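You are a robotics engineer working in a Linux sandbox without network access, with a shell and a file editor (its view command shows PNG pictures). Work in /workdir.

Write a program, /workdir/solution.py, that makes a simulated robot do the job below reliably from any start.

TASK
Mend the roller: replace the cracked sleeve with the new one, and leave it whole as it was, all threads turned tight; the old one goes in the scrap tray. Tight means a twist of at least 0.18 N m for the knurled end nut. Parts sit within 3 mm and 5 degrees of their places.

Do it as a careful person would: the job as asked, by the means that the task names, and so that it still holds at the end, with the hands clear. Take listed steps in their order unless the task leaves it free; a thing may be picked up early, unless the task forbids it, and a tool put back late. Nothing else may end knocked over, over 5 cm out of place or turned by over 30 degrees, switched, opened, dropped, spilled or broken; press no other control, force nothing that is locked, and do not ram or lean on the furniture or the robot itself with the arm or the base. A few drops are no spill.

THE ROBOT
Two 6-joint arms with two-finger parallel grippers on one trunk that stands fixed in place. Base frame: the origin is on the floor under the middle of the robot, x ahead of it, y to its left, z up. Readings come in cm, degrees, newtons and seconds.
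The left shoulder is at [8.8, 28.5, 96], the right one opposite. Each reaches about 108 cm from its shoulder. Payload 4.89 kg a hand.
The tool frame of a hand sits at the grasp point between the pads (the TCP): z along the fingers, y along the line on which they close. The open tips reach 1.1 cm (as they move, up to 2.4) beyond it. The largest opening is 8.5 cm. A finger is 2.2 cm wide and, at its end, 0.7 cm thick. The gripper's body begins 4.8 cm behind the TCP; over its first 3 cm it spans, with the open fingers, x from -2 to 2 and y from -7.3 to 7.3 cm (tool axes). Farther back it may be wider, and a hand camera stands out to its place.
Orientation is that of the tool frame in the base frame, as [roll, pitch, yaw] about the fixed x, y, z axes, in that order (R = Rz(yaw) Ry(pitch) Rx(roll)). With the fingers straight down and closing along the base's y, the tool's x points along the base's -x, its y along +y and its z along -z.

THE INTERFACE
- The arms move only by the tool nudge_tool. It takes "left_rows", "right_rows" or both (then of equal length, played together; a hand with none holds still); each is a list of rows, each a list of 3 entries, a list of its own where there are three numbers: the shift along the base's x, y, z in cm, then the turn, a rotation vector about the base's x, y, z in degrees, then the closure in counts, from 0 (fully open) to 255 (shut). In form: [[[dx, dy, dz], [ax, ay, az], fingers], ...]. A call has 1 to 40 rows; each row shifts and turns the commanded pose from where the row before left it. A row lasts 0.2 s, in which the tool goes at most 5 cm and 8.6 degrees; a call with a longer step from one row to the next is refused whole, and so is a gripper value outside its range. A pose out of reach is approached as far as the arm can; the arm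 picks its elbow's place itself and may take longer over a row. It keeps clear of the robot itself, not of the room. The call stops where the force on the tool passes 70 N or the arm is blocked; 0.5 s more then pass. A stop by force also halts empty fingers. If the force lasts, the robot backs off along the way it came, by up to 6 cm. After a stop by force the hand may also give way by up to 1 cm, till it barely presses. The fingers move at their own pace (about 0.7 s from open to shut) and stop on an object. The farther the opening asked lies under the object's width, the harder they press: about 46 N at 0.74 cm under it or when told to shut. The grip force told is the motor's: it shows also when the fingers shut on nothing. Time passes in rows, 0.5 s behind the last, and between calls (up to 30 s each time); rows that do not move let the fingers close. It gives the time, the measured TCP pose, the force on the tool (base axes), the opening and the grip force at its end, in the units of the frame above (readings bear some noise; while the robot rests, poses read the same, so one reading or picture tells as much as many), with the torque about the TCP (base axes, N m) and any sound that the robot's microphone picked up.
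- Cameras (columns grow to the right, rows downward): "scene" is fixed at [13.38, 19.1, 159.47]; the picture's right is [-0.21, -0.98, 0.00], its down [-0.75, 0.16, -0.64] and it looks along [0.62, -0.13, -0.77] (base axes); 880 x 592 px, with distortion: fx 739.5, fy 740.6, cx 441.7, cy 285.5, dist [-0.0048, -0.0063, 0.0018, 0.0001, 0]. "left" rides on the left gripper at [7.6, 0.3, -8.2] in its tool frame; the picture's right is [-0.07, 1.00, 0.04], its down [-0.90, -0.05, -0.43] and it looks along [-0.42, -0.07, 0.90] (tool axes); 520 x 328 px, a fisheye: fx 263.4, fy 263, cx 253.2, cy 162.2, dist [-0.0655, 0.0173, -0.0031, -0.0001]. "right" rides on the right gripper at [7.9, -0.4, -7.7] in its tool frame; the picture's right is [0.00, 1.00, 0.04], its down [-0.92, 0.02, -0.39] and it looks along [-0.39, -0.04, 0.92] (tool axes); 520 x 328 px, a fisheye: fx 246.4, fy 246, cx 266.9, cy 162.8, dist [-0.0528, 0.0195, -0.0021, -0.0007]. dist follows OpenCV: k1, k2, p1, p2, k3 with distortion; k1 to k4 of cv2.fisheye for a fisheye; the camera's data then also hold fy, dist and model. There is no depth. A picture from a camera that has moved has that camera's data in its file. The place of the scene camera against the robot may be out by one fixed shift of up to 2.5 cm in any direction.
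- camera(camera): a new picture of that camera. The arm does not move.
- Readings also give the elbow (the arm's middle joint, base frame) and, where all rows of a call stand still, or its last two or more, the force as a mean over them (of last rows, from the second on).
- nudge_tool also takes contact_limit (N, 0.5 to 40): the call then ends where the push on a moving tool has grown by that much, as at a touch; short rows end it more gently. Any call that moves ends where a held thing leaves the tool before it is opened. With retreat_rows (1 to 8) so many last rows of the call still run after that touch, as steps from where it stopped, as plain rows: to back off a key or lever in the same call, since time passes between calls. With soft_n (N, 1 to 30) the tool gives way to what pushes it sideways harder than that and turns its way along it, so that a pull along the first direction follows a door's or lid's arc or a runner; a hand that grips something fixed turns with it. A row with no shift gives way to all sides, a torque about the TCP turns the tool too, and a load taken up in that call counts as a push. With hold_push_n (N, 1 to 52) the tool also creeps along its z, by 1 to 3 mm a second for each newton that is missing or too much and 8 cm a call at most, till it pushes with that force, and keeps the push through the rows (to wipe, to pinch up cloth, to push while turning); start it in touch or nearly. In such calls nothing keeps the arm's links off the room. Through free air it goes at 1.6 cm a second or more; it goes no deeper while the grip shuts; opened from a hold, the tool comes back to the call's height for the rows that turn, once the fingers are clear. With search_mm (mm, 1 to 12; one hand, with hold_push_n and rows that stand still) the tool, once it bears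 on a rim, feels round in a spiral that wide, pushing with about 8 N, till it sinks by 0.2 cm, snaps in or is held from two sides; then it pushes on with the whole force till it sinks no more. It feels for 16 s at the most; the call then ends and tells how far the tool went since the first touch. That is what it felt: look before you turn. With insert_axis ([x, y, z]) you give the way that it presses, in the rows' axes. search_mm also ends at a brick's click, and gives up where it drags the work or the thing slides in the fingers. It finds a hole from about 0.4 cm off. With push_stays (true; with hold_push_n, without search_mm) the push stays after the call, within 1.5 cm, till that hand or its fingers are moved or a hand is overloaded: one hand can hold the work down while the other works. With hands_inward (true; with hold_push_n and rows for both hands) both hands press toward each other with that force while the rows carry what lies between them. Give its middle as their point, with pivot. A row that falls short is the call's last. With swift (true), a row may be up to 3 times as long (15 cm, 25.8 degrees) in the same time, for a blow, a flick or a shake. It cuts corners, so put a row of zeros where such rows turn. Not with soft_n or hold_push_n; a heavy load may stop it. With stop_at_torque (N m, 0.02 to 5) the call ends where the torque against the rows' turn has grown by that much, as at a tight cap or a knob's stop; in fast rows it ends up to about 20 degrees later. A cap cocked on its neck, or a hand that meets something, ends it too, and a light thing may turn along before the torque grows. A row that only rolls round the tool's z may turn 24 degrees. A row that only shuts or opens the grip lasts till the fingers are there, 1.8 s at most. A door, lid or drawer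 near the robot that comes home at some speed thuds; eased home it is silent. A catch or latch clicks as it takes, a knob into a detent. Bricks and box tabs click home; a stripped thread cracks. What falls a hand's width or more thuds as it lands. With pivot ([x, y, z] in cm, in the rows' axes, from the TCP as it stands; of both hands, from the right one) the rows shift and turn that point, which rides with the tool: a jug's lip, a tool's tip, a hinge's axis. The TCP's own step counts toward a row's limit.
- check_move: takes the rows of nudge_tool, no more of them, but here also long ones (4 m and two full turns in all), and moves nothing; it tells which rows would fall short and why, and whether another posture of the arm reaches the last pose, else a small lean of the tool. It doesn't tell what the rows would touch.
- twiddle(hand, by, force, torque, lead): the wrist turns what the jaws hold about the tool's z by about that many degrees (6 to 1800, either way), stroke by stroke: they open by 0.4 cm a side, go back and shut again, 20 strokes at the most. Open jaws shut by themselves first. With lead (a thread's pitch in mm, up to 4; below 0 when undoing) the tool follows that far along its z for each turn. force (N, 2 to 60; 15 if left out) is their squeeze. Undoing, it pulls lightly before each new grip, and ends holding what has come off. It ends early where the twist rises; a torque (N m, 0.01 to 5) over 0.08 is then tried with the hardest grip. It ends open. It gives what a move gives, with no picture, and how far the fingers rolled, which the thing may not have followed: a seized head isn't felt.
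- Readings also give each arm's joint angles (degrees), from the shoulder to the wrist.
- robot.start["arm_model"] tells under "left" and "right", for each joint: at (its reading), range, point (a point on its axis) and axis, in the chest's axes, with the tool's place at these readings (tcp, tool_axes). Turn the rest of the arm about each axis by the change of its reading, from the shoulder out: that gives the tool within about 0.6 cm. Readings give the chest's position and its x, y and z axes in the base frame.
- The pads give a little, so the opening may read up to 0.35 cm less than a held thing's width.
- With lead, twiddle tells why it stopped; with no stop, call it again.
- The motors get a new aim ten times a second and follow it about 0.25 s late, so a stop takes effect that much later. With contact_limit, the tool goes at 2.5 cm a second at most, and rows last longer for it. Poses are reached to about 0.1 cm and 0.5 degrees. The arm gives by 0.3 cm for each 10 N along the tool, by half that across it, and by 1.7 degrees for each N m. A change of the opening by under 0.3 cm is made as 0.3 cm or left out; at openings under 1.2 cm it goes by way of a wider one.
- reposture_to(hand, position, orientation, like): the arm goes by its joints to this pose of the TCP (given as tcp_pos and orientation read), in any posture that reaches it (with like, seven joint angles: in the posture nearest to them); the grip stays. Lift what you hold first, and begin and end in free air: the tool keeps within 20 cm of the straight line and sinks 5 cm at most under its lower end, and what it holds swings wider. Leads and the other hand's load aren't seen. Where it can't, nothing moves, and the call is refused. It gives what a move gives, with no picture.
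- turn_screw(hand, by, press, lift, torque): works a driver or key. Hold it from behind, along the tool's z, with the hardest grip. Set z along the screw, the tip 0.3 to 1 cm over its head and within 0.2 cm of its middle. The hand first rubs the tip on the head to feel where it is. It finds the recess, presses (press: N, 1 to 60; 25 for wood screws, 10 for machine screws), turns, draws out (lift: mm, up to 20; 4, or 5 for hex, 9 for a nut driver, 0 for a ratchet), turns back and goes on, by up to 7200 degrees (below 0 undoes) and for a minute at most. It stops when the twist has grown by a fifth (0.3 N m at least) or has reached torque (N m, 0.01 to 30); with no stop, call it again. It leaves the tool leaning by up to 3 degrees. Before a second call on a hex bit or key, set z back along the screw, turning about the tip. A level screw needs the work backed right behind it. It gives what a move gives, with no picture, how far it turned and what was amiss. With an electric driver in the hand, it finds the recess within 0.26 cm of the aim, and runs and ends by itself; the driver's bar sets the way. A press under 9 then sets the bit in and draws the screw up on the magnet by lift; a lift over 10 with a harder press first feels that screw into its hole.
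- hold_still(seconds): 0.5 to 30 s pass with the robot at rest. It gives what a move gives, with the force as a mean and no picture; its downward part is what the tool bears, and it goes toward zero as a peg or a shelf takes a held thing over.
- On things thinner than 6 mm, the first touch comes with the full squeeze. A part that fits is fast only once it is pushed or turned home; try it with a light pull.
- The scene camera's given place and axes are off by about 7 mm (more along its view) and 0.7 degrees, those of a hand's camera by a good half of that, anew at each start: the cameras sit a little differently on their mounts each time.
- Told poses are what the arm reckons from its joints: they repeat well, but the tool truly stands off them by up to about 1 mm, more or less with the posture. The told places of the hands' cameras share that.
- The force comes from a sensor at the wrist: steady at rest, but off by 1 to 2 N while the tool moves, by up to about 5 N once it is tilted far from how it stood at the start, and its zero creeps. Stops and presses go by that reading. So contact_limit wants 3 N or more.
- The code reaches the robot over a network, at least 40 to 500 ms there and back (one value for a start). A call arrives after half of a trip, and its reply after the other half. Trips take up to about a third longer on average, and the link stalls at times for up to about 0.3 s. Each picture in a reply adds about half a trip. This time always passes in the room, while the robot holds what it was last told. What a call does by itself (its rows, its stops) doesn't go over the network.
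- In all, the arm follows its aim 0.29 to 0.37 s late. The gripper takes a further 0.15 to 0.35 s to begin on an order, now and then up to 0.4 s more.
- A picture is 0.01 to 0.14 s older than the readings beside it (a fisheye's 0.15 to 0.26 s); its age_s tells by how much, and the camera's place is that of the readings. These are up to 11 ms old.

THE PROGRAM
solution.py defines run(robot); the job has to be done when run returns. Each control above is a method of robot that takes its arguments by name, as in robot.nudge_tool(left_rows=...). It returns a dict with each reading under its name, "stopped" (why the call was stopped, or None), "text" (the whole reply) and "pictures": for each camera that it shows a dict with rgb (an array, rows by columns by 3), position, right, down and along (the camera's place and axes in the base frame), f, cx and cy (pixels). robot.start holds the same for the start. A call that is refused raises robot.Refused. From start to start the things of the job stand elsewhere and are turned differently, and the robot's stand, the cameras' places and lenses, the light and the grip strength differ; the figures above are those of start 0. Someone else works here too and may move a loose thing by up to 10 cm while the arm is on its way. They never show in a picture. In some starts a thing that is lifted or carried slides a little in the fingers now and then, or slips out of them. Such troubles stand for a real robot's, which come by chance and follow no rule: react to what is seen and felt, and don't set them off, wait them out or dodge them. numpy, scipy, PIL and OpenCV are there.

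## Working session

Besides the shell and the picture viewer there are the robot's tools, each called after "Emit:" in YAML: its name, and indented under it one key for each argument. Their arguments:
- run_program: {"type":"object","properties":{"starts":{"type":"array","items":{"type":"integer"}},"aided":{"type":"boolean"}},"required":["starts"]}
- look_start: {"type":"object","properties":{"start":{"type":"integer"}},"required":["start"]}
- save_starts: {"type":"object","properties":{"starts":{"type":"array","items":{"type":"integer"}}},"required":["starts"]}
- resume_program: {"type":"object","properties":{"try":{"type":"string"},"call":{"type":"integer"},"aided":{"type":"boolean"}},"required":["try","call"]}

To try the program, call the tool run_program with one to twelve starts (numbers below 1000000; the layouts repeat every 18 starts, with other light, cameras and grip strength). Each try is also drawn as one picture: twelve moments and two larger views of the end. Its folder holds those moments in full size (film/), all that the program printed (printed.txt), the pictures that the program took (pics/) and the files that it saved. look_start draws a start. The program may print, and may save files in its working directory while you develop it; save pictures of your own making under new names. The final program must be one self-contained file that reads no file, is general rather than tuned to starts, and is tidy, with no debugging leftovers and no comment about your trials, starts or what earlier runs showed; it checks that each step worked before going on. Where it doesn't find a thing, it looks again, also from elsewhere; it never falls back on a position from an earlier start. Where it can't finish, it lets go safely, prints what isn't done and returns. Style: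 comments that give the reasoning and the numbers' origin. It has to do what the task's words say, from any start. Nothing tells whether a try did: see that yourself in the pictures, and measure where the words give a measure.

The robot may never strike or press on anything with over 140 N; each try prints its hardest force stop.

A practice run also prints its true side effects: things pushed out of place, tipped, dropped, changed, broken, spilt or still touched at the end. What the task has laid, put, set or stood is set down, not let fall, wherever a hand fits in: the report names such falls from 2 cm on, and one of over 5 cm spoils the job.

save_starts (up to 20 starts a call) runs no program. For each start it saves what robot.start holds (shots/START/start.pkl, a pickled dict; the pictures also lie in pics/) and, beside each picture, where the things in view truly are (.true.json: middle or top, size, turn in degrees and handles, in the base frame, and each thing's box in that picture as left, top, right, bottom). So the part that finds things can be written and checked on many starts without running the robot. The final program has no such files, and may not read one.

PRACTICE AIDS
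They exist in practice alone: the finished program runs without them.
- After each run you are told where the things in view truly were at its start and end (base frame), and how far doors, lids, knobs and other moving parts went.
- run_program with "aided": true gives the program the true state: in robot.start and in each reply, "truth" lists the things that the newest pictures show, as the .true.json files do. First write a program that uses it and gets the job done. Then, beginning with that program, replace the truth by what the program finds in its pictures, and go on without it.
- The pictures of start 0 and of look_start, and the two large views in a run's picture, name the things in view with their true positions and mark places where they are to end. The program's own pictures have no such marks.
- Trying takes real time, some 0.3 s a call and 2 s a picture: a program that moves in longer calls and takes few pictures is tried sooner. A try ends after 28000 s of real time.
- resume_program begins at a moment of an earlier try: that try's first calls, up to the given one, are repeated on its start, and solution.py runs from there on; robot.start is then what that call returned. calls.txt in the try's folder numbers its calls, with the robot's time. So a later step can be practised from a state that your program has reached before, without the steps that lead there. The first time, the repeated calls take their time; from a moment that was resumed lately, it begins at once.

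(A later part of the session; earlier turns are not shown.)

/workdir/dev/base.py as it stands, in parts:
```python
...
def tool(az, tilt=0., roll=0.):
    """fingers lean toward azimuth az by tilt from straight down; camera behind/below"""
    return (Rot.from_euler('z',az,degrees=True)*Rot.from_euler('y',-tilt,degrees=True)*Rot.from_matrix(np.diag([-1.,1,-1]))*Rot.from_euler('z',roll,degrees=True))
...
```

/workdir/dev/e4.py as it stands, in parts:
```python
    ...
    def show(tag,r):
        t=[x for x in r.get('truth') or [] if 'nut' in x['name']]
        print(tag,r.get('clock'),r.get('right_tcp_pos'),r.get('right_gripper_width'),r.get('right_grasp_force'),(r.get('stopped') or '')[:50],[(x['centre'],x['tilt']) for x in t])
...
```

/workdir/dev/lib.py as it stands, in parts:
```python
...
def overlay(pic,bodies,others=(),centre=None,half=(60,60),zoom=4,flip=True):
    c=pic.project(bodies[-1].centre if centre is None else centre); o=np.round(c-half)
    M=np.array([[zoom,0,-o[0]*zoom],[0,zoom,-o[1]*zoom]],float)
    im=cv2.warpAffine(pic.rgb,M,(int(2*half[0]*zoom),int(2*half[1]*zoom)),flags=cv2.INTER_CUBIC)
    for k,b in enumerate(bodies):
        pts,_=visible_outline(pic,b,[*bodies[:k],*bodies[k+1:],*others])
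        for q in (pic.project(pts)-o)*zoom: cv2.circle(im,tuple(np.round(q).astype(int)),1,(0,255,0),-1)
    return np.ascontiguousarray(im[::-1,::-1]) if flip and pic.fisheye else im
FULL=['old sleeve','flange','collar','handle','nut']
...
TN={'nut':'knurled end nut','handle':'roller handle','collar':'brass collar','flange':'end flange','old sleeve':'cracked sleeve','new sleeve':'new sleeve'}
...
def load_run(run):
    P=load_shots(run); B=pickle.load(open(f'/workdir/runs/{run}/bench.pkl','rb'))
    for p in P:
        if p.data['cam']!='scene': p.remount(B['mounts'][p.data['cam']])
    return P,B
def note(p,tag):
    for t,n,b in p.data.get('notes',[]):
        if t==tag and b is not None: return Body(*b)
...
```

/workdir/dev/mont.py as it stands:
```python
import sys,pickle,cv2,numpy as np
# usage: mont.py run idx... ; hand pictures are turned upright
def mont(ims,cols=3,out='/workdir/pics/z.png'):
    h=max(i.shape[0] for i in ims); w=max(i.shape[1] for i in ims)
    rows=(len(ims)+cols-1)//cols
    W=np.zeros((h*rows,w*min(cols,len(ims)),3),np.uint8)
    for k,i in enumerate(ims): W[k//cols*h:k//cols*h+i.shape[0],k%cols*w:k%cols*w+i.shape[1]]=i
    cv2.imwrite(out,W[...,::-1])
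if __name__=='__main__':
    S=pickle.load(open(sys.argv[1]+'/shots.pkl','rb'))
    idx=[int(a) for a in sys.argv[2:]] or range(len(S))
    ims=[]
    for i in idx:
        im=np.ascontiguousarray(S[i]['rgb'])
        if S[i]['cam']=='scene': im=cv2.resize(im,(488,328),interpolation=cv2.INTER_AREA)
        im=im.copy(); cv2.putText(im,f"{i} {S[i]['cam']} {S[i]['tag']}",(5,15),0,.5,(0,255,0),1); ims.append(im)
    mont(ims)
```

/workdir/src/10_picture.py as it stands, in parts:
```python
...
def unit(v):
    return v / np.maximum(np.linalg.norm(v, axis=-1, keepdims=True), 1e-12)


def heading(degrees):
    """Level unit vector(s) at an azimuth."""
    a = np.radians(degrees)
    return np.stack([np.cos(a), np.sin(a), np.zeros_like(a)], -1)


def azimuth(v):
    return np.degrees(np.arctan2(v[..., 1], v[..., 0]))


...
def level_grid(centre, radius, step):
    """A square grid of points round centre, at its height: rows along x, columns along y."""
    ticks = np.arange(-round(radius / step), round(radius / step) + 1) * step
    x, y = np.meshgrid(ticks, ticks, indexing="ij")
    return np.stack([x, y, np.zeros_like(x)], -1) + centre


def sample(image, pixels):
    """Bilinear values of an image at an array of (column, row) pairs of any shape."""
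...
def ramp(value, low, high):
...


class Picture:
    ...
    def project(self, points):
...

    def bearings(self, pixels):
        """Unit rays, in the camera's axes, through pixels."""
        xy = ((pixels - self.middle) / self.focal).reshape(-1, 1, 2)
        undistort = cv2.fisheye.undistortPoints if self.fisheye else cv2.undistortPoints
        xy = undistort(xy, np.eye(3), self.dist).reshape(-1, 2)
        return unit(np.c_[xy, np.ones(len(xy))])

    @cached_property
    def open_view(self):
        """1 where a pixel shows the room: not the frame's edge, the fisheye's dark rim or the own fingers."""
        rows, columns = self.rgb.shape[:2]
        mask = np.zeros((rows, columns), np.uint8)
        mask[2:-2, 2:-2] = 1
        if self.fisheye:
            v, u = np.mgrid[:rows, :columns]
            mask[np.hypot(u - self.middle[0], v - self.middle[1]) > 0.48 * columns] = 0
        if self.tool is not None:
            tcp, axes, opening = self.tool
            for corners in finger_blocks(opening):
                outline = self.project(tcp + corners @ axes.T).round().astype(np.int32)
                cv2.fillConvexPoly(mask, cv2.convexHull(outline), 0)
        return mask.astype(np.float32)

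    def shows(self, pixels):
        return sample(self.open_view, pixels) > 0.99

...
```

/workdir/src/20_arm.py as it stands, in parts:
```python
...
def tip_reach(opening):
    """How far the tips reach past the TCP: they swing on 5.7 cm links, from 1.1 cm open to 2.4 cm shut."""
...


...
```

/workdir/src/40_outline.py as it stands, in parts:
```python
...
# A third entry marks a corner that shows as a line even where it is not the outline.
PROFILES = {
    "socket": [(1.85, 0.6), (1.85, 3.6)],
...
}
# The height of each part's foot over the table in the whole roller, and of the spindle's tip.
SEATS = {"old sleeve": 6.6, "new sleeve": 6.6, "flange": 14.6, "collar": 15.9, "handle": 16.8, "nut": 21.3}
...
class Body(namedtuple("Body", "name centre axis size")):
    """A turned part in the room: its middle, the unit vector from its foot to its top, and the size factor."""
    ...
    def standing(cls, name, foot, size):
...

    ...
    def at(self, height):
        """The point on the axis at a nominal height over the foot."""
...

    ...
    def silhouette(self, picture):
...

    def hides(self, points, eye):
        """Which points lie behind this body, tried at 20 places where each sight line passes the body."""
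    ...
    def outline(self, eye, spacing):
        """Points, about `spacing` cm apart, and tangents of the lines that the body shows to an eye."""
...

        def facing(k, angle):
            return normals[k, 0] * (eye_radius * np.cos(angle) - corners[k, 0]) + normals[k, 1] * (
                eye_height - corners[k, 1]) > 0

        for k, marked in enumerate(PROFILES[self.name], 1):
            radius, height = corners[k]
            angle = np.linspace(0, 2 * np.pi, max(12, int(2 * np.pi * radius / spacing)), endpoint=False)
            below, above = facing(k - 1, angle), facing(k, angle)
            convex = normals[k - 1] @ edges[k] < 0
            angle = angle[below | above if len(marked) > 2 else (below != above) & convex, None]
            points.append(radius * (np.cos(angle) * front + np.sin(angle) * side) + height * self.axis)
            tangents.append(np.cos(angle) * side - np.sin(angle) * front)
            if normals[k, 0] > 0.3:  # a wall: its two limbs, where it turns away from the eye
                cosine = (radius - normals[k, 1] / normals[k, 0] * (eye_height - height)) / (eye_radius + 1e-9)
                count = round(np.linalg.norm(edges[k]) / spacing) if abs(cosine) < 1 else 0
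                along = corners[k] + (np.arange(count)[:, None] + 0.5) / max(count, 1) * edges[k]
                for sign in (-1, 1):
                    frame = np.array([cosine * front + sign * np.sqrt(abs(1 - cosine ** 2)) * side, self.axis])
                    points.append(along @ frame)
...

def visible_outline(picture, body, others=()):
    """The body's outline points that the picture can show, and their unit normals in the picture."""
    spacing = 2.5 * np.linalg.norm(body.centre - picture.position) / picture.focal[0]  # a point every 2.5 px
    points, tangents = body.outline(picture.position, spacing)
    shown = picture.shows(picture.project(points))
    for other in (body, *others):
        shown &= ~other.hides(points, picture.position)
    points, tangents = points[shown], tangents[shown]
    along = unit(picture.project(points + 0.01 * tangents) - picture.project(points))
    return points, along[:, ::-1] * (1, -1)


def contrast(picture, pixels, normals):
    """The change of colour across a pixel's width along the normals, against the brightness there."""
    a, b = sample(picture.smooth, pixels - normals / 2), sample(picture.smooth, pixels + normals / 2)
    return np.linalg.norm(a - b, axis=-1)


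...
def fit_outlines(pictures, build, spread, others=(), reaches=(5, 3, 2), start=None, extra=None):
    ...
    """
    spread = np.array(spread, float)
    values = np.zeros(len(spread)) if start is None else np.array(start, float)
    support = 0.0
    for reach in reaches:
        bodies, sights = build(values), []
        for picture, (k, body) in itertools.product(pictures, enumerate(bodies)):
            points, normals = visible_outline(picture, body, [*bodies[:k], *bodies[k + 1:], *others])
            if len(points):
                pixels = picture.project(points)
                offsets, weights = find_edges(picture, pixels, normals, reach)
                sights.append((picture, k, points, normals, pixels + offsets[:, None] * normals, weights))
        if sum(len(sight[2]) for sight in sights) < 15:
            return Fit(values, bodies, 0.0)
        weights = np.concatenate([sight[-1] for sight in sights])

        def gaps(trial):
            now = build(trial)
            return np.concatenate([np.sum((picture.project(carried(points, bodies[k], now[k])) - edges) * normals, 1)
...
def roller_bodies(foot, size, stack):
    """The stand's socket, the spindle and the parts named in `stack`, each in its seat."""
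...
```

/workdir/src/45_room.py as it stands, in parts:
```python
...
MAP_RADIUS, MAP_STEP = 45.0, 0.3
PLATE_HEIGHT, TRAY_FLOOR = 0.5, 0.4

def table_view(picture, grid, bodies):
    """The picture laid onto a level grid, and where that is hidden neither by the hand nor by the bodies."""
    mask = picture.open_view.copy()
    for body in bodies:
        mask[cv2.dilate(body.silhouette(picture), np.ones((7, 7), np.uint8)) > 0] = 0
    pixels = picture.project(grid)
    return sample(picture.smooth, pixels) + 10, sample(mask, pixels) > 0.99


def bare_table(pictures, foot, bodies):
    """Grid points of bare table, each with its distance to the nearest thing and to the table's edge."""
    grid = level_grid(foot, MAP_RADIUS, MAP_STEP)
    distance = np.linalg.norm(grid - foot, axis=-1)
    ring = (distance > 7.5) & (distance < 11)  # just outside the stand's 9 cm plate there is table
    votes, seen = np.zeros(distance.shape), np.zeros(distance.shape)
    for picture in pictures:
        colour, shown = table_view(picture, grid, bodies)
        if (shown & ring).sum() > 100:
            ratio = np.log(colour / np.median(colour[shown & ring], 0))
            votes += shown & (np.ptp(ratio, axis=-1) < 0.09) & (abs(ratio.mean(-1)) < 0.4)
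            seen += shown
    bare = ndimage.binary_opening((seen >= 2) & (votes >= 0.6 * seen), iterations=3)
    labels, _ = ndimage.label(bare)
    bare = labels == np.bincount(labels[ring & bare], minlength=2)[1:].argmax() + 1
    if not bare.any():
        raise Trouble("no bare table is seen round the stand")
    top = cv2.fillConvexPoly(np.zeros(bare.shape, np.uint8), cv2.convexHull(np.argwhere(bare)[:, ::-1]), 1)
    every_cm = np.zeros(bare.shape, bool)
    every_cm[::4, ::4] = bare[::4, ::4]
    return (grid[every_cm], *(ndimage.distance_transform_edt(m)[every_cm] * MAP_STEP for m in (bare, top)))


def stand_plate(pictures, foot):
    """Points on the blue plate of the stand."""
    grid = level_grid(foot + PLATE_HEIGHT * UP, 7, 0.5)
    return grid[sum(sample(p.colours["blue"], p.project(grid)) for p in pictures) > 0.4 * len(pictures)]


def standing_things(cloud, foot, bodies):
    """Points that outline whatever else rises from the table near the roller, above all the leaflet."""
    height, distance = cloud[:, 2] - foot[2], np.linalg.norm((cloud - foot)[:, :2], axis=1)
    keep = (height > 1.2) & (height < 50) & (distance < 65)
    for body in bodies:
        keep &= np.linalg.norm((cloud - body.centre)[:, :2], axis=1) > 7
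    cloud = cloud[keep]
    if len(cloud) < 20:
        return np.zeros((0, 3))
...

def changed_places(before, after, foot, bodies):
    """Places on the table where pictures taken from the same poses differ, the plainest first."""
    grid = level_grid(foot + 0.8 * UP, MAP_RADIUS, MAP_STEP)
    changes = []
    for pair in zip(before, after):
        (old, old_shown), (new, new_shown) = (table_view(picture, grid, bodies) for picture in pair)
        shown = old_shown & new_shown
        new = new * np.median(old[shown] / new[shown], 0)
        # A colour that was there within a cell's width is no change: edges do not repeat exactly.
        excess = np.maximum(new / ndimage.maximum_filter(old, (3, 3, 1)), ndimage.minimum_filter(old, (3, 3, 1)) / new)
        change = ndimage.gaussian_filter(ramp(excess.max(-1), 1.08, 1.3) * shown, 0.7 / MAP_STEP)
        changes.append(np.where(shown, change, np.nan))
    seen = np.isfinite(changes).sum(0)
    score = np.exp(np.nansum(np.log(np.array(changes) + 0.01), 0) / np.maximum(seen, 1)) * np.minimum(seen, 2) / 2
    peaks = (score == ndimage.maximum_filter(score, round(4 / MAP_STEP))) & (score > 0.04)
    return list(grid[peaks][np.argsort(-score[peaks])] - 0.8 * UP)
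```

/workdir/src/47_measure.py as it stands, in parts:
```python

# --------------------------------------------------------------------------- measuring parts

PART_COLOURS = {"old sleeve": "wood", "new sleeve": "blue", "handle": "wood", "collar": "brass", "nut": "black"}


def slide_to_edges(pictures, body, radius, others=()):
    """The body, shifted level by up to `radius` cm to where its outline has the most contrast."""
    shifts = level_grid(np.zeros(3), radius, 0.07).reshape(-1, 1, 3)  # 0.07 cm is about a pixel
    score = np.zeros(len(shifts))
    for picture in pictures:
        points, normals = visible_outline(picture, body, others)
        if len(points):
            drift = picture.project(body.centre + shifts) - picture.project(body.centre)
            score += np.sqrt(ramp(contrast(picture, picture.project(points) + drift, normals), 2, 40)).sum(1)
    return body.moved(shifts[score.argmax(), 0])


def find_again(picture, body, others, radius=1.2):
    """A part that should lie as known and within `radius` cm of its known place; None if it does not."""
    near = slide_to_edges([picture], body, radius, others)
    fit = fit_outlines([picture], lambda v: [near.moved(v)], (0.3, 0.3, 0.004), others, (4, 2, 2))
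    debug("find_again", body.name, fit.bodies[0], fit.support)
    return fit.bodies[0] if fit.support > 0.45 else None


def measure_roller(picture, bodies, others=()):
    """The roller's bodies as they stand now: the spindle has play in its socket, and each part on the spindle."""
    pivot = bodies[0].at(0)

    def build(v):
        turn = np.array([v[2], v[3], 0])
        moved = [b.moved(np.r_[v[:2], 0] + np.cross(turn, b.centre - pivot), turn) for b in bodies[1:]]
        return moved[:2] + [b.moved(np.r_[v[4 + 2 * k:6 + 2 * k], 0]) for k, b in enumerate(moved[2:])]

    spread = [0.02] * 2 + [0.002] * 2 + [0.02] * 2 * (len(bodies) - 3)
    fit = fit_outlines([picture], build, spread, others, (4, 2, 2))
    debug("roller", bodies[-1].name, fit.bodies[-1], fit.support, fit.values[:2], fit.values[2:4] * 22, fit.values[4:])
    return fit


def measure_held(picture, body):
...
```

Emit:
resume_program:
  try: "007_start15"
  call: 245
  aided: true

```text
start 15: the program ran to its end; ended at 585 s after 54 calls; force stops 0; side effects: rl nut is still touched; picture: runs/010_start15/film.png
truly, at the start (base frame, cm): new sleeve middle [58.3, 20.7, 76.1], turned 32.0 degrees; end flange middle [63.0, -3.4, 87.7], turned -90.0 degrees; brass collar middle [63.0, -3.4, 88.9], turned -90.0 degrees; roller handle middle [63.0, -3.4, 91.6], turned -90.0 degrees; knurled end nut middle [63.0, -3.4, 94.8], turned -90.0 degrees; cracked sleeve middle [63.0, -3.4, 82.9], turned -90.0 degrees; scrap top [58.4, -34.2, 72.4], turned -93.0 degrees; roller spindle middle [63.0, -3.4, 83.9], turned -90.0 degrees; scrap tray middle [58.4, -34.2, 73.5], turned -93.0 degrees
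truly, at the end (base frame, cm): new sleeve middle [63.0, -3.4, 82.9], turned 8.0 degrees; end flange middle [63.0, -3.4, 87.7], turned -94.0 degrees; brass collar middle [63.0, -3.4, 88.9], turned -95.0 degrees; roller handle middle [63.1, -3.4, 91.6], turned -97.0 degrees; knurled end nut middle [63.0, -3.4, 94.8], turned -37.0 degrees; cracked sleeve middle [58.4, -35.0, 76.5], turned -131.0 degrees; scrap top [58.4, -34.2, 72.4], turned -93.0 degrees; roller spindle middle [63.0, -3.4, 83.9], turned -95.0 degrees; leaflet middle [98.8, 0.9, 85.5], turned -76.0 degrees; scrap tray middle [58.4, -34.2, 73.5], turned -93.0 degrees
  
w3.5 96.38 -157.7 3.49 0.1 Tz 0.0 Fz -0.4  
w2.35 96.38 -157.7 2.64 15.4 Tz 0.0 Fz -0.2  
w3.5 96.38 -157.7 3.49 0.1 Tz 0.0 Fz -0.4  
w2.2 96.39 -157.7 2.64 31.1 Tz -0.01 Fz -0.2  
w1.9 96.39 -157.7 2.64 52.3 Tz -0.01 Fz -0.5  
w0 96.39 -157.8 2.64 84.4 Tz -0.01 Fz -0.8  
w2.3 96.39 -157.8 2.64 22.5 Tz 0.0 Fz -0.6  
w0 96.39 -157.8 2.64 81.5 Tz 0.0 Fz 0.1  
['stopped', 'text', 'clock', 'chest position', 'chest axes', 'truth', 'pictures']
[('knurled ', 13.0, 94.8), ('roller s', -90.0, 83.9)]
undo 96.4 -153.9 2.64 81.5 Tz -0.23 Fz -0.4  
undo 96.42 -150.2 2.64 81.2 Tz -0.36 Fz -0.2  
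undo 96.42 -146.3 2.64 81.4 Tz -0.27 Fz -0.9  
undo 96.42 -142.1 2.64 81.6 Tz -0.37 Fz -0.7  
undo 96.42 -138.3 2.64 81.1 Tz -0.29 Fz -0.4  
undo 96.42 -134.3 2.64 81.2 Tz -0.24 Fz -0.7  
undo 96.42 -129.9 2.64 81.5 Tz -0.21 Fz -0.5  
undo 96.42 -126.0 2.64 81.4 Tz -0.18 Fz -0.2  
undo 96.42 -121.7 2.64 81.8 Tz -0.14 Fz -0.7  
undo 96.42 -117.6 2.64 81.3 Tz -0.12 Fz -0.6  
undo 96.42 -113.9 2.64 81.4 Tz -0.1 Fz -0.9  
undo 96.42 -109.7 2.64 81.7 Tz -0.07 Fz -0.7  
[('knurled ', 61.0, 94.8), ('roller s', -86.0, 83.9)]
do 96.42 -115.4 2.64 81.3 Tz 0.03 Fz -0.2  
do 96.42 -121.6 2.64 81.6 Tz 0.09 Fz -0.5  
do 96.42 -127.2 2.64 81.4 Tz 0.13 Fz -0.6  
do 96.42 -133.4 2.64 82.0 Tz 0.19 Fz -0.6  
do 96.42 -139.1 2.64 81.4 Tz 0.26 Fz -0.4  
do 96.42 -144.9 2.64 81.3 Tz 0.31 Fz -0.3  
[('knurled ', 26.0, 94.8), ('roller s', -94.0, 83.9)]
do 96.42 -150.9 2.64 81.2 Tz 0.45 Fz -1.0  
do 96.42 -156.5 2.64 81.3 Tz 0.54 Fz -0.6  
do 96.41 -162.3 2.64 81.7 Tz 0.64 Fz -0.4  
do 96.41 -168.2 2.64 80.7 Tz 0.74 Fz -0.4  
do 96.41 -174.3 2.57 77.3 Tz 0.7 Fz -0.3  
do 96.41 -179.9 2.57 76.0 Tz 0.88 Fz -0.6  
[('knurled ', -1.0, 94.8), ('roller s', -94.0, 83.9)]
do 96.41 174.3 2.52 75.3 Tz 1.01 Fz -0.8  
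do 96.41 168.6 2.57 75.7 Tz 1.19 Fz -0.5  
do 96.41 162.8 2.57 75.6 Tz 1.32 Fz -0.7  
do 96.41 157.1 2.57 76.4 Tz 1.39 Fz -0.9  
do 96.41 151.1 2.6 76.8 Tz 1.51 Fz -0.7  
do 96.41 145.2 2.6 77.9 Tz 1.64 Fz 0.1  
[('knurled ', -30.0, 94.8), ('roller s', -95.0, 84.0)]
do 96.4 138.9 2.64 81.5 Tz 1.5 Fz -0.7  
do 96.4 132.7 2.69 83.4 Tz 1.34 Fz -0.6  
do 96.4 126.5 2.69 83.7 Tz 1.11 Fz -0.6  
do 96.4 120.0 2.64 81.8 Tz 0.86 Fz -0.9  
do 96.4 113.7 2.6 77.3 Tz 0.67 Fz -0.9  
do 96.4 108.6 2.57 75.9 Tz 1.19 Fz -0.8  
[('knurled ', -34.0, 94.8), ('roller s', -95.0, 83.9)]
do 96.4 103.6 2.6 78.7 Tz 1.7 Fz 0.2  
do 96.4 97.2 2.64 82.0 Tz 1.47 Fz -0.4  
[('knurled ', -36.0, 94.8), ('roller s', -95.0, 83.9)]
```

```bash
cd /workdir && python3 - <<'E'
import re
def sub(path, old, new, count=1):
    s=open(path).read(); assert old in s, (path, old[:60]); open(path,'w').write(s.replace(old,new,count))
def between(path, a, b, new):
    s=open(path).read(); i=s.index(a); j=s.index(b,i) if b else len(s); open(path,'w').write(s[:i]+new+s[j:])
p='src/40_outline.py'
between(p,'PROFILES = {','# The height of each','''SLEEVE_PROFILE = [(0.55, 0, 1), (0.93, 0, 1), (2.4, 0, 1), (2.49, 0.12), (2.49, 7.88), (2.4, 8.0, 1),
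                  (0.93, 8.0, 1), (0.55, 8.0, 1)]
PROFILES = {
    "socket": [(1.85, 0.6), (1.85, 3.6)],
    "shoulder": [(2.2, 6.1), (2.2, 6.5), (2.1, 6.6)],
    "shaft": [(0.5, 6.6), (0.5, 21.2), (0.4, 21.3), (0.4, 22.5), (0.32, 22.6)],
    "old sleeve": SLEEVE_PROFILE,
    "new sleeve": SLEEVE_PROFILE,
    "flange": [(0.55, 0, 1), (2.1, 0, 1), (2.16, 0.08), (2.17, 0.44), (2.14, 0.5, 1), (1.07, 0.5, 1), (1.1, 1.22),
               (1.02, 1.3, 1), (0.55, 1.3, 1)],
    "collar": [(0.57, 0, 1), (0.94, 0, 1), (1.0, 0.08), (1.0, 0.82), (0.94, 0.9, 1), (0.57, 0.9, 1)],
    "handle": [(0.56, 0, 1), (1.08, 0, 1), (1.27, 1.1), (1.32, 2.25), (1.27, 3.4), (1.08, 4.5, 1), (0.56, 4.5, 1)],
    "nut": [(0.45, 0, 1), (1.19, 0), (1.3, 0.12), (1.3, 1.4), (1.09, 1.7)],
}
ONE_WAY_UP = ("flange", "nut")  # the other parts are alike at both ends
''')
between(p,'def visible_outline','def contrast','''def visible_outline(picture, body, others=()):
    """The body's outline points that no body hides from the camera, and their unit normals in the picture."""
    spacing = 2.5 * np.linalg.norm(body.centre - picture.position) / picture.focal[0]  # a point every 2.5 px
    points, tangents = body.outline(picture.position, spacing)
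    shown = ~np.any([other.hides(points, picture.position) for other in (body, *others)], axis=0)
    points, tangents = points[shown], tangents[shown]
    along = unit(picture.project(points + 0.01 * tangents) - picture.project(points))
    return points, along[:, ::-1] * (1, -1)


''')
sub(p,'''along the normals, against the brightness there."""''','''along the normals."""''')
sub(p,'''            if len(points):
                pixels = picture.project(points)
''','''            shown = picture.shows(picture.project(points))
            if shown.any():
                points, normals = points[shown], normals[shown]
                pixels = picture.project(points)
''')
p='src/10_picture.py'
sub(p,'''    @cached_property
    def colours(self):''','''    @cached_property
    def edges(self):
        """For each pixel and each of 12 directions of the normal: +0.65 on a clear edge, -0.35 on none, 0 if hidden."""
        down, right = np.gradient(self.smooth, axis=(0, 1))
        change = np.stack([np.linalg.norm(right * x + down * y, axis=-1) for x, y, _ in heading(np.arange(12) * 15.0)], -1)
        # What changes along the line too is grain or another thing's edge.
        clear = np.sqrt(ramp(change - np.roll(change, 6, -1), 2, 25))
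        return ((clear - 0.35) * self.open_view[..., None]).astype(np.float32)

    @cached_property
    def colours(self):''')
p='src/45_room.py'
between(p,'def stand_plate','def standing_things','')
between(p,'def changed_places',None,'''def tray_in_place(picture, middle, rim, bodies):
    """Whether the picture shows red just inside the tray's rim all round, as far as it shows it at all."""
    pixels = picture.project(middle + (rim - middle) * (0.7, 0.7, 0.5))
    shown = sample(view_past(picture, bodies), pixels) > 0.99
    return shown.sum() < 8 or sample(picture.colours["red"], pixels)[shown].mean() > 0.7


def changed_places(before, gone, after, bodies, part):
    """Places where `part`, which stands at the map's middle, may have appeared: the plainest first.

    The pictures before and after are from the same poses. `gone` is a body that only the first show.
    """
    height = (part.radius + part.length / 2) / 2  # between its middle standing and lying
    grid = level_grid(part.at(0) + height * UP, MAP_RADIUS, MAP_STEP)
    changes = []
    for first, second in zip(before, after):
        (old, old_shown), (new, shown) = table_view(first, grid, [gone]), table_view(second, grid, bodies)
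        new = new * np.median(old[shown] / new[shown], 0)
        old[~old_shown] = np.median(old[shown & (np.linalg.norm(grid - part.centre, axis=-1) < 20)], 0)
        # A colour that was there within a cell's width is no change: edges do not repeat exactly.
        excess = np.maximum(new / ndimage.maximum_filter(old, (3, 3, 1)), ndimage.minimum_filter(old, (3, 3, 1)) / new)
        change = ramp(excess.max(-1), 1.08, 1.3) * (0.3 + 0.7 * sample(part_colour(second, part.name), second.project(grid)))
        changes.append(np.where(shown, ndimage.gaussian_filter(change * shown, 0.6 * part.radius / MAP_STEP), np.nan))
    seen = np.isfinite(changes).sum(0)
    score = np.exp(np.nansum(np.log(np.array(changes) + 0.01), 0) / np.maximum(seen, 1)) * np.minimum(seen, 2) / 2
    peaks = (score == ndimage.maximum_filter(score, round(4 / MAP_STEP))) & (score > 0.04)
    return list(grid[peaks][np.argsort(-score[peaks])] - height * UP)
''')
between(p,'def table_view','def bare_table','''def view_past(picture, bodies):
    """1 where a pixel is hidden neither by the hand nor by the bodies."""
    mask = picture.open_view.copy()
    for body in bodies:
        mask[cv2.dilate(body.silhouette(picture), np.ones((7, 7), np.uint8)) > 0] = 0
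    return mask


def table_view(picture, grid, bodies):
    """The picture laid onto a level grid (10 brighter, so that ratios stay calm in the dark), and where it shows."""
    pixels = picture.project(grid)
    return sample(picture.smooth, pixels) + 10, sample(view_past(picture, bodies), pixels) > 0.99


''')
open('src/47_measure.py','w').write('''

# --------------------------------------------------------------------------- measuring parts

PART_COLOURS = {"old sleeve": "wood", "new sleeve": "blue", "handle": "wood", "collar": "brass", "nut": "black",
                "flange": "grey"}
LEAST_SUPPORT = 0.5  # a part that is there has edges on 60 to 95 % of its outline


def part_colour(picture, name):
    return picture.colours[PART_COLOURS[name]]


def colour_share(pictures, body):
    """How much of what the pictures show of the body has the part's colour."""
    shares = np.concatenate([part_colour(p, body.name)[body.silhouette(p) * p.open_view > 0] for p in pictures])
    return shares.sum() / max(len(shares), 1)


def best_shift(pictures, body, shifts, others=()):
    """Of the shifts the one that puts most of the body's outline on edges: its score and the shifted body."""
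    shifts = np.reshape(shifts, (-1, 3))
    score = np.zeros(len(shifts))
    for picture in pictures:
        points, normals = visible_outline(picture, body, others)
        stride = 1 + len(points) * len(shifts) // 500000
        points, normals = points[::stride], normals[::stride]
        drift = picture.project(body.centre + shifts) - picture.project(body.centre)
        columns, rows = (np.clip(drift[:, k, None] + picture.project(points)[:, k] + 0.5, 0, size - 1).astype(np.int32)
                         for k, size in enumerate(picture.rgb.shape[1::-1]))
        score += stride * picture.edges[rows, columns, np.round(azimuth(normals) / 15).astype(int) % 12].sum(1)
    return score.max(), body.moved(shifts[score.argmax()])


def find_again(picture, body, others):
    """A part that should lie as known and within 1.2 cm of its known place; None if it does not."""
    _, near = best_shift([picture], body, level_grid(np.zeros(3), 1.2, 0.05), others)  # 0.05 cm is a pixel
    fit = fit_outlines([picture], lambda v: [near.moved(v)], (0.3, 0.3, 0.004), others, (3, 2, 2))
    return fit.bodies[0] if fit.support > LEAST_SUPPORT else None


def recognise(pictures, standing, others):
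    """A part as it rests within 2.5 cm of the body `standing`: upright, upside down or on its side; or None."""
    one_way = standing.name in ONE_WAY_UP
    guesses = [standing._replace(axis=axis) for axis in (UP, -UP)[:1 + one_way]]
    guesses += [standing._replace(centre=standing.at(0) + 0.95 * standing.radius * UP, axis=axis)
                for axis in heading(np.arange(30) * (12.0 if one_way else 6.0))]
    # It may be on the table, or on the stand's plate or the tray's floor.
    shifts = [level_grid(UP * floor, 2.5, 0.1) for floor in (0, PLATE_HEIGHT / 2, PLATE_HEIGHT)]
    ranked = sorted((best_shift(pictures, guess, shifts, others) for guess in guesses), key=lambda found: -found[0])
    fits = [fit_outlines(pictures, lambda v, near=near: [near.moved(v[:3], v[3:])],
                         (0.3, 0.3, 0.05, 0.02, 0.02, 0.1), others, (3, 3, 2, 2)) for _, near in ranked[:6]]
    fit = max(fits, key=lambda found: best_shift(pictures, found.bodies[0], np.zeros(3), others)[0])
    body = fit.bodies[0]
    if fit.support < LEAST_SUPPORT or colour_share(pictures, body) < 0.2:
        return None
    return body._replace(axis=UP * np.sign(body.axis[2])) if abs(body.axis[2]) > 0.995 else body


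def measure_roller(picture, bodies, others=()):
    """The spindle and its parts as they stand now: it has play in its socket, and each part has some on it."""
    pivot = bodies[0].at(0)

    def build(v):
        turn = np.array([v[2], v[3], 0])
        moved = [b.moved(np.r_[v[:2], 0] + np.cross(turn, b.centre - pivot), turn) for b in bodies[1:]]
        return moved[:2] + [b.moved(np.r_[v[4 + 2 * k:6 + 2 * k], 0]) for k, b in enumerate(moved[2:])]

    spread = [0.02] * 2 + [0.002] * 2 + [0.01] * 2 * (len(bodies) - 3)
    return fit_outlines([picture], build, spread, others, (4, 2, 2)).bodies


def find_on_spindle(picture, roller, seated):
    """The part as it sits on top of the roller's other bodies, up to 1 cm over its seat; None if it is not there."""
    *below, body = measure_roller(picture, [*roller, seated])
    _, near = best_shift([picture], body, np.arange(-0.2, 1.0, 0.05)[:, None] * UP, below)
    fit = fit_outlines([picture], lambda v: [near.moved(v)], (0.004, 0.004, 0.1), below, (3, 2, 2))
    return fit.bodies[0] if fit.support > LEAST_SUPPORT and colour_share([picture], fit.bodies[0]) > 0.2 else None


def measure_held(picture, body):
    """A held part as it sits in the fingers now. Flat pads let it slide down in their plane and swing about y."""
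    closing = picture.tool[1][:, 1]
    slides = np.arange(-0.3, min(body.length, 3.0), 0.04)[:, None] * -UP
    # A swing has to score better by 1 % a degree: the outline of a short part hardly tells it.
    found = [(*best_shift([picture], body.moved(0, np.radians(swing) * closing), slides), abs(swing))
             for swing in range(-24, 25, 3)]
    near = max(found, key=lambda trial: trial[0] * (1 - 0.01 * trial[2]))[1]
    frame = np.array([np.cross(closing, UP), closing, UP])
    fit = fit_outlines([picture], lambda v: [near.moved(v[:3] @ frame, v[3] * closing)],
                       (0.02, 0.02, 0.1, 0.02), (), (3, 2, 2))
    return fit.bodies[0] if fit.support > 0.35 else None
''')
E
cd dev; cat > t10.py <<'E'
from lib import *
from collections import defaultdict
runs=['006_start0','006_start8','006_start12','007_start2','007_start9','007_start15','007_start29']
_f=fit_outlines; LAST=[None]
def fit_outlines(*a,**k): LAST[0]=_f(*a,**k); return LAST[0]
S=defaultdict(list); rng=np.random.default_rng(0)
for r in runs:
    P,B=load_run(r)
    for i,p in enumerate(P):
        d=p.data
        if d['cam']=='scene': continue
        T=lambda n:np.array(d['truth'][TN[n]]['centre'])
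        b=note(p,'find_again')
        if b and np.linalg.norm(b.centre-T(b.name))<1:
            find_again(p,b.moved([.4,-.3,0]),[]); f=LAST[0]; S['again',b.name].append([*(f.bodies[0].centre-T(b.name)),f.support,colour_share([p],f.bodies[0])])
        if d['load']:
            b=Body(*d['load']); measure_held(p,b); f=LAST[0]; g=f.bodies[0]; y=p.tool[1][:,1]; fr=np.array([np.cross(y,UP),y,UP])
            S['held',b.name].append([*(fr@(g.centre-T(b.name))),f.support,np.degrees(np.cross(b.axis,g.axis)@y)])
            measure_held(p,b.moved(UP*rng.uniform(0,.5),y*rng.uniform(-.2,.2))); f=LAST[0]; g=f.bodies[0]
            S['slid',b.name].append([*(fr@(g.centre-T(b.name))),f.support,np.degrees(np.cross(b.axis,g.axis)@y)])
        if note(p,'roller') and not d['load']:
            R=roller_bodies(B['foot'],B['size'],d['stack']); b=R[-1]
            find_on_spindle(p,R[:-1],b); f=LAST[0]; S['present',b.name].append([*(f.bodies[0].centre-T(b.name)),f.support,colour_share([p],f.bodies[0])])
            if len(d['stack'])<5:
                R=roller_bodies(B['foot'],B['size'],d['stack']+[FULL[len(d['stack'])]]); b=R[-1]
                find_on_spindle(p,R[:-1],b); f=LAST[0]; S['absent',b.name].append([0,0,0,f.support,colour_share([p],f.bodies[0])])
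for k in sorted(S): a=np.array(S[k]); print(*k,len(a),a.min(0),a.max(0))
E
time python3 t10.py
```

```text
Traceback (most recent call last):
  File "/workdir/dev/t10.py", line 23, in <module>
    find_on_spindle(p,R[:-1],b); f=LAST[0]; S['present',b.name].append([*(f.bodies[0].centre-T(b.name)),f.support,colour_share([p],f.bodies[0])])
                                                                          ^^^^^^^^
AttributeError: 'NoneType' object has no attribute 'bodies'

real	0m1.123s
user	0m0.830s
sys	0m0.221s
```

```bash
cd /workdir/dev; sed -i 's/^S=defaultdict/import lib; lib.fit_outlines=fit_outlines\nS=defaultdict/' t10.py; time python3 t10.py; nproc
```

```text
absent collar 6 [0.  0.  0.  0.3 0. ] [0.   0.   0.   0.51 0.  ]
absent flange 7 [0.   0.   0.   0.12 0.09] [0.   0.   0.   0.21 0.25]
absent handle 9 [0.   0.   0.   0.21 0.1 ] [0.   0.   0.   0.34 0.19]
absent nut 9 [0.   0.   0.   0.07 0.  ] [0.   0.   0.   0.18 0.02]
again collar 6 [-0.02 -0.1  -0.12  0.74  0.34] [0.09 0.01 0.19 0.95 0.71]
again flange 6 [-0.09 -0.07 -0.12  0.65  0.91] [0.14 0.09 0.16 0.78 0.94]
again handle 9 [-0.04 -0.06 -0.06  0.88  0.57] [0.12 0.04 0.21 0.95 0.82]
again new sleeve 3 [-0.07 -0.12 -0.05  0.67  0.96] [0.01 0.03 0.16 0.96 0.97]
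again nut 9 [-0.05 -0.06 -0.11  1.    0.54] [0.09 0.06 0.16 1.   0.86]
again old sleeve 3 [-0.14 -0.03 -0.07  0.53  0.68] [0.44 0.17 0.17 0.82 0.76]
held collar 29 [-0.07 -0.07 -0.19  0.61 -8.46] [0.16 0.08 0.13 1.   3.19]
held flange 20 [-0.03 -0.09 -0.11  0.55 -7.23] [0.35 0.07 0.11 0.85 1.87]
held handle 29 [-0.08 -0.11 -0.02  0.64 -1.13] [0.15 0.07 0.2  0.91 0.86]
held new sleeve 12 [-0.07 -0.1  -0.03  0.44 -6.57] [0.06 0.04 0.33 0.94 2.09]
held nut 25 [-0.08 -0.1  -0.23  0.79 -8.93] [ 0.17  0.11  0.03  1.   11.44]
held old sleeve 15 [-0.1  -0.09  0.01  0.36 -6.  ] [0.13 0.08 0.35 0.81 1.95]
present collar 9 [-0.07 -0.12 -0.11  0.72  0.36] [0.17 0.09 0.15 0.89 0.61]
present flange 6 [-0.02 -0.11 -0.06  0.65  0.91] [0.05 0.04 0.13 0.72 0.99]
present handle 9 [-0.08 -0.09 -0.    0.75  0.56] [0.12 0.05 0.26 0.87 0.74]
present new sleeve 3 [-0.03 -0.06 -0.    0.79  0.79] [ 0.04 -0.04  0.07  0.87  0.89]
present nut 8 [-0.08 -0.12 -0.05  0.98  0.73] [0.02 0.07 0.05 1.   0.92]
present old sleeve 4 [-0.06 -0.09  0.02  0.8   0.  ] [0.04 0.01 0.11 0.85 0.44]
slid collar 29 [-0.07 -0.07 -0.21  0.57 -7.5 ] [0.16 0.08 0.12 0.98 7.31]
slid flange 20 [-0.02 -0.09 -0.18  0.5  -6.52] [ 0.35  0.07  0.11  0.86 11.64]
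slid handle 29 [-0.07 -0.11 -0.02  0.61 -1.98] [0.16 0.07 0.19 0.91 1.82]
slid new sleeve 12 [-0.07 -0.1   0.09  0.5  -7.98] [0.07 0.04 0.39 0.95 1.65]
slid nut 25 [ -0.08  -0.1   -0.2    0.37 -32.18] [ 0.17  0.11  0.05  1.   18.68]
slid old sleeve 15 [-0.1  -0.08  0.05  0.37 -7.08] [0.13 0.08 0.39 0.68 1.07]
2
real	0m27.508s
user	0m25.621s
sys	0m1.479s
```

```bash
cd /workdir/dev; cat > t11.py <<'E'
from lib import *
runs=['006_start0','006_start8','006_start12','007_start2','007_start9','007_start15','007_start29']
ims=[]
for r in runs:
    P,B=load_run(r)
    for i,p in enumerate(P):
        d=p.data
        if d['cam']=='scene' or not d['load']: continue
        b=Body(*d['load']); g=measure_held(p,b); y=p.tool[1][:,1]
        if g is None: continue
        a=np.degrees(np.cross(b.axis,g.axis)@y)
        if abs(a)>4:
            h=45 if 'sleeve' not in b.name else 100
            im=overlay(p,[g],half=(h,h),zoom=125/h); cv2.putText(im,f'{r[4:]} {i} {a:.0f} {d["tag"]}',(3,12),0,.42,(255,255,0),1); ims.append(im)
print(len(ims)); mont(ims[::max(1,len(ims)//18)][:18],6)
E
python3 t11.py
```

```text
37
```

View /workdir/pics/z.png

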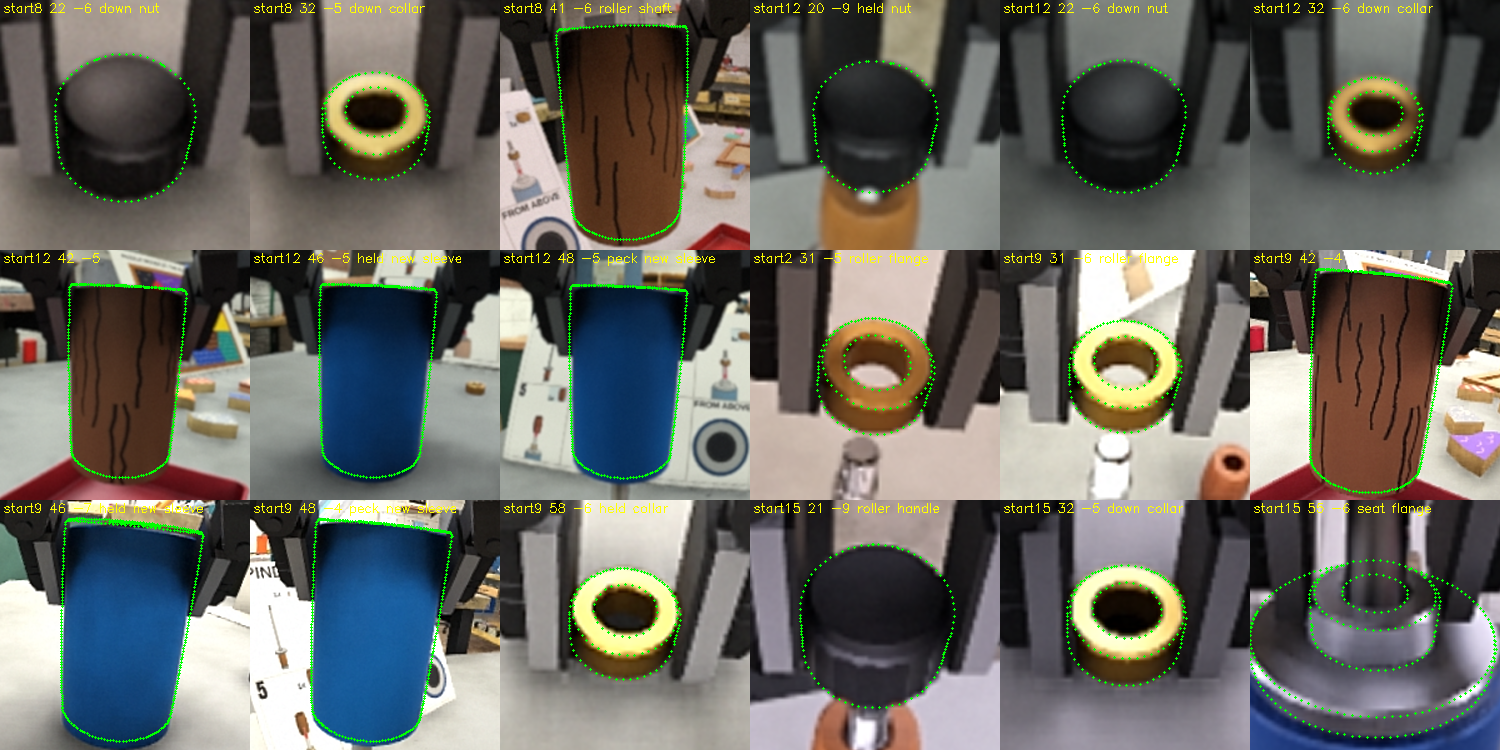

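```bash
cd /workdir && cat > dev/ed.py <<'E'
def sub(path, old, new, count=1):
    path='/workdir/'+path
    s=open(path).read(); assert old in s, (path, old[:60]); open(path,'w').write(s.replace(old,new,count))
def span(path, a, b, new):
    path='/workdir/'+path
    s=open(path).read(); i=s.index(a); j=s.index(b,i) if b else len(s); open(path,'w').write(s[:i]+new+s[j:])
E
cd dev; python3 - <<'E'
from ed import *
p='src/40_outline.py'
span(p,'        def facing(k, angle):','            points.append(radius *','''        def facing(k, angle):
            """The sine of the angle at which the eye sees the k-th face."""
            return (normals[k, 0] * (eye_radius * np.cos(angle) - corners[k, 0])
                    + normals[k, 1] * (eye_height - corners[k, 1])) / np.hypot(eye_radius, eye_height)

        for k, marked in enumerate(PROFILES[self.name], 1):
            radius, height = corners[k]
            angle = np.linspace(0, 2 * np.pi, max(12, int(2 * np.pi * radius / spacing)), endpoint=False)
            below, above = facing(k - 1, angle), facing(k, angle)
            border = (below * above < 0) & (normals[k - 1] @ edges[k] < 0)
            # Lines on an end face run together when it is seen at under 10 degrees.
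            line = (len(marked) > 2) & ((below if height < 0 else above) > 0.17)
            angle = angle[border | line, None]
''')
sub(p,'(1.3, 1.4), (1.09, 1.7)]','(1.3, 1.4), (1.09, 1.7, 1)]')
p='src/47_measure.py'
span(p,'def measure_held',None,'''def measure_held(picture, body):
    """A held part as it sits in the fingers now. Flat pads let it slide down in their plane and swing about y."""
    closing = picture.tool[1][:, 1]
    frame = np.array([np.cross(closing, UP), closing, UP])

    def settle(near, spread):
        return fit_outlines([picture], lambda v: [near.moved(v[:3] @ frame, v[3] * closing)], spread, (), (3, 2, 2))

    slides = np.arange(-0.3, min(body.length, 3.0), 0.04)[:, None] * -UP
    pads = picture.tool[0] + picture.tool[1][:, 2] * (tip_reach(picture.tool[2]) - 0.8)
    lever = body.axis * (body.axis @ (body.centre - pads))
    found = [best_shift([picture], body.moved(np.cross(turn, lever), turn), slides)
             for turn in np.radians(np.arange(-24, 25, 3))[:, None] * closing]
    slid = settle(max(found, key=lambda trial: trial[0])[1], (0.02, 0.02, 0.1, 0.02))
    # The grip itself places a part better than one view can, so that stands unless it fits clearly worse.
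    unmoved = settle(body, (0.008, 0.02, 0.008, 0.002))
    moved = abs(slid.bodies[0].centre[2] - body.centre[2]) > 0.25 or slid.support > unmoved.support + 0.12
    return slid.bodies[0] if moved and slid.support > max(unmoved.support, 0.35) else body
''')
E
sed -i 's/b=Body(\*d\[.load.\]); measure_held(p,b); f=LAST\[0\]; g=f.bodies\[0\];/b=Body(*d["load"]); g=measure_held(p,b); f=LAST[0];/; s/measure_held(p,b.moved(UP\*rng.uniform(0,.5),y\*rng.uniform(-.2,.2))); f=LAST\[0\]; g=f.bodies\[0\]/g=measure_held(p,b.moved(UP*rng.uniform(0,.6))); f=LAST[0]/' t10.py; python3 t10.py | grep -v "absent [fh]"
```

```text
absent collar 6 [0.   0.   0.   0.26 0.  ] [0.   0.   0.   0.48 0.  ]
absent nut 9 [0.   0.   0.   0.08 0.  ] [0.   0.   0.   0.15 0.02]
again collar 6 [-0.02 -0.1  -0.12  0.74  0.34] [0.09 0.01 0.19 0.95 0.71]
again flange 6 [-0.09 -0.07 -0.12  0.65  0.91] [0.14 0.09 0.16 0.78 0.94]
again handle 9 [-0.04 -0.06 -0.06  0.88  0.57] [0.12 0.04 0.21 0.95 0.82]
again new sleeve 3 [-0.07 -0.12 -0.05  0.67  0.96] [0.01 0.03 0.16 0.96 0.97]
again nut 9 [-0.05 -0.06 -0.11  0.92  0.54] [0.08 0.05 0.16 0.95 0.87]
again old sleeve 3 [-0.14 -0.03 -0.07  0.53  0.68] [0.44 0.17 0.17 0.82 0.76]
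held collar 29 [-0.07 -0.07 -0.18  0.32 -5.56] [0.16 0.09 0.09 0.94 6.02]
held flange 20 [-0.02 -0.11 -0.12  0.42 -5.  ] [0.36 0.05 0.08 0.76 0.  ]
held handle 29 [-0.07 -0.11 -0.07  0.13 -1.13] [0.15 0.07 0.2  0.88 1.05]
held new sleeve 12 [-0.08 -0.14 -0.05  0.23 -0.33] [0.06 0.05 0.17 0.73 0.75]
held nut 25 [ -0.03  -0.11  -0.36   0.01 -16.43] [0.23 0.09 0.11 0.95 0.  ]
held old sleeve 15 [-0.11 -0.11 -0.05  0.28 -6.59] [0.16 0.08 0.22 0.65 1.95]
present collar 9 [-0.07 -0.12 -0.18  0.73  0.36] [0.17 0.09 0.14 0.87 0.62]
present flange 6 [-0.02 -0.11 -0.07  0.62  0.91] [0.06 0.04 0.12 0.71 0.99]
present handle 9 [-0.07 -0.09 -0.    0.74  0.56] [0.12 0.06 0.24 0.87 0.74]
present new sleeve 3 [-0.03 -0.06 -0.    0.79  0.79] [ 0.04 -0.04  0.07  0.87  0.89]
present nut 8 [-0.08 -0.12 -0.04  0.77  0.73] [0.02 0.07 0.06 0.92 0.91]
present old sleeve 4 [-0.06 -0.09  0.02  0.8   0.  ] [0.04 0.01 0.11 0.85 0.44]
slid collar 29 [-0.07 -0.07 -0.19  0.07 -8.02] [0.21 0.09 0.12 0.83 6.14]
slid flange 20 [-0.07 -0.11 -0.2   0.21 -8.15] [ 0.45  0.07  0.09  0.85 12.92]
slid handle 29 [-0.1  -0.11 -0.03  0.07 -3.65] [0.16 0.07 0.28 0.85 0.84]
slid new sleeve 12 [-0.04 -0.11 -0.4   0.06 -5.5 ] [0.35 0.04 0.53 0.69 1.59]
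slid nut 25 [ -0.18  -0.11  -0.26   0.02 -22.28] [0.22 0.09 0.11 0.82 0.  ]
slid old sleeve 15 [-0.1  -0.08 -0.07  0.06 -8.06] [0.23 0.06 0.45 0.61 1.29]
```

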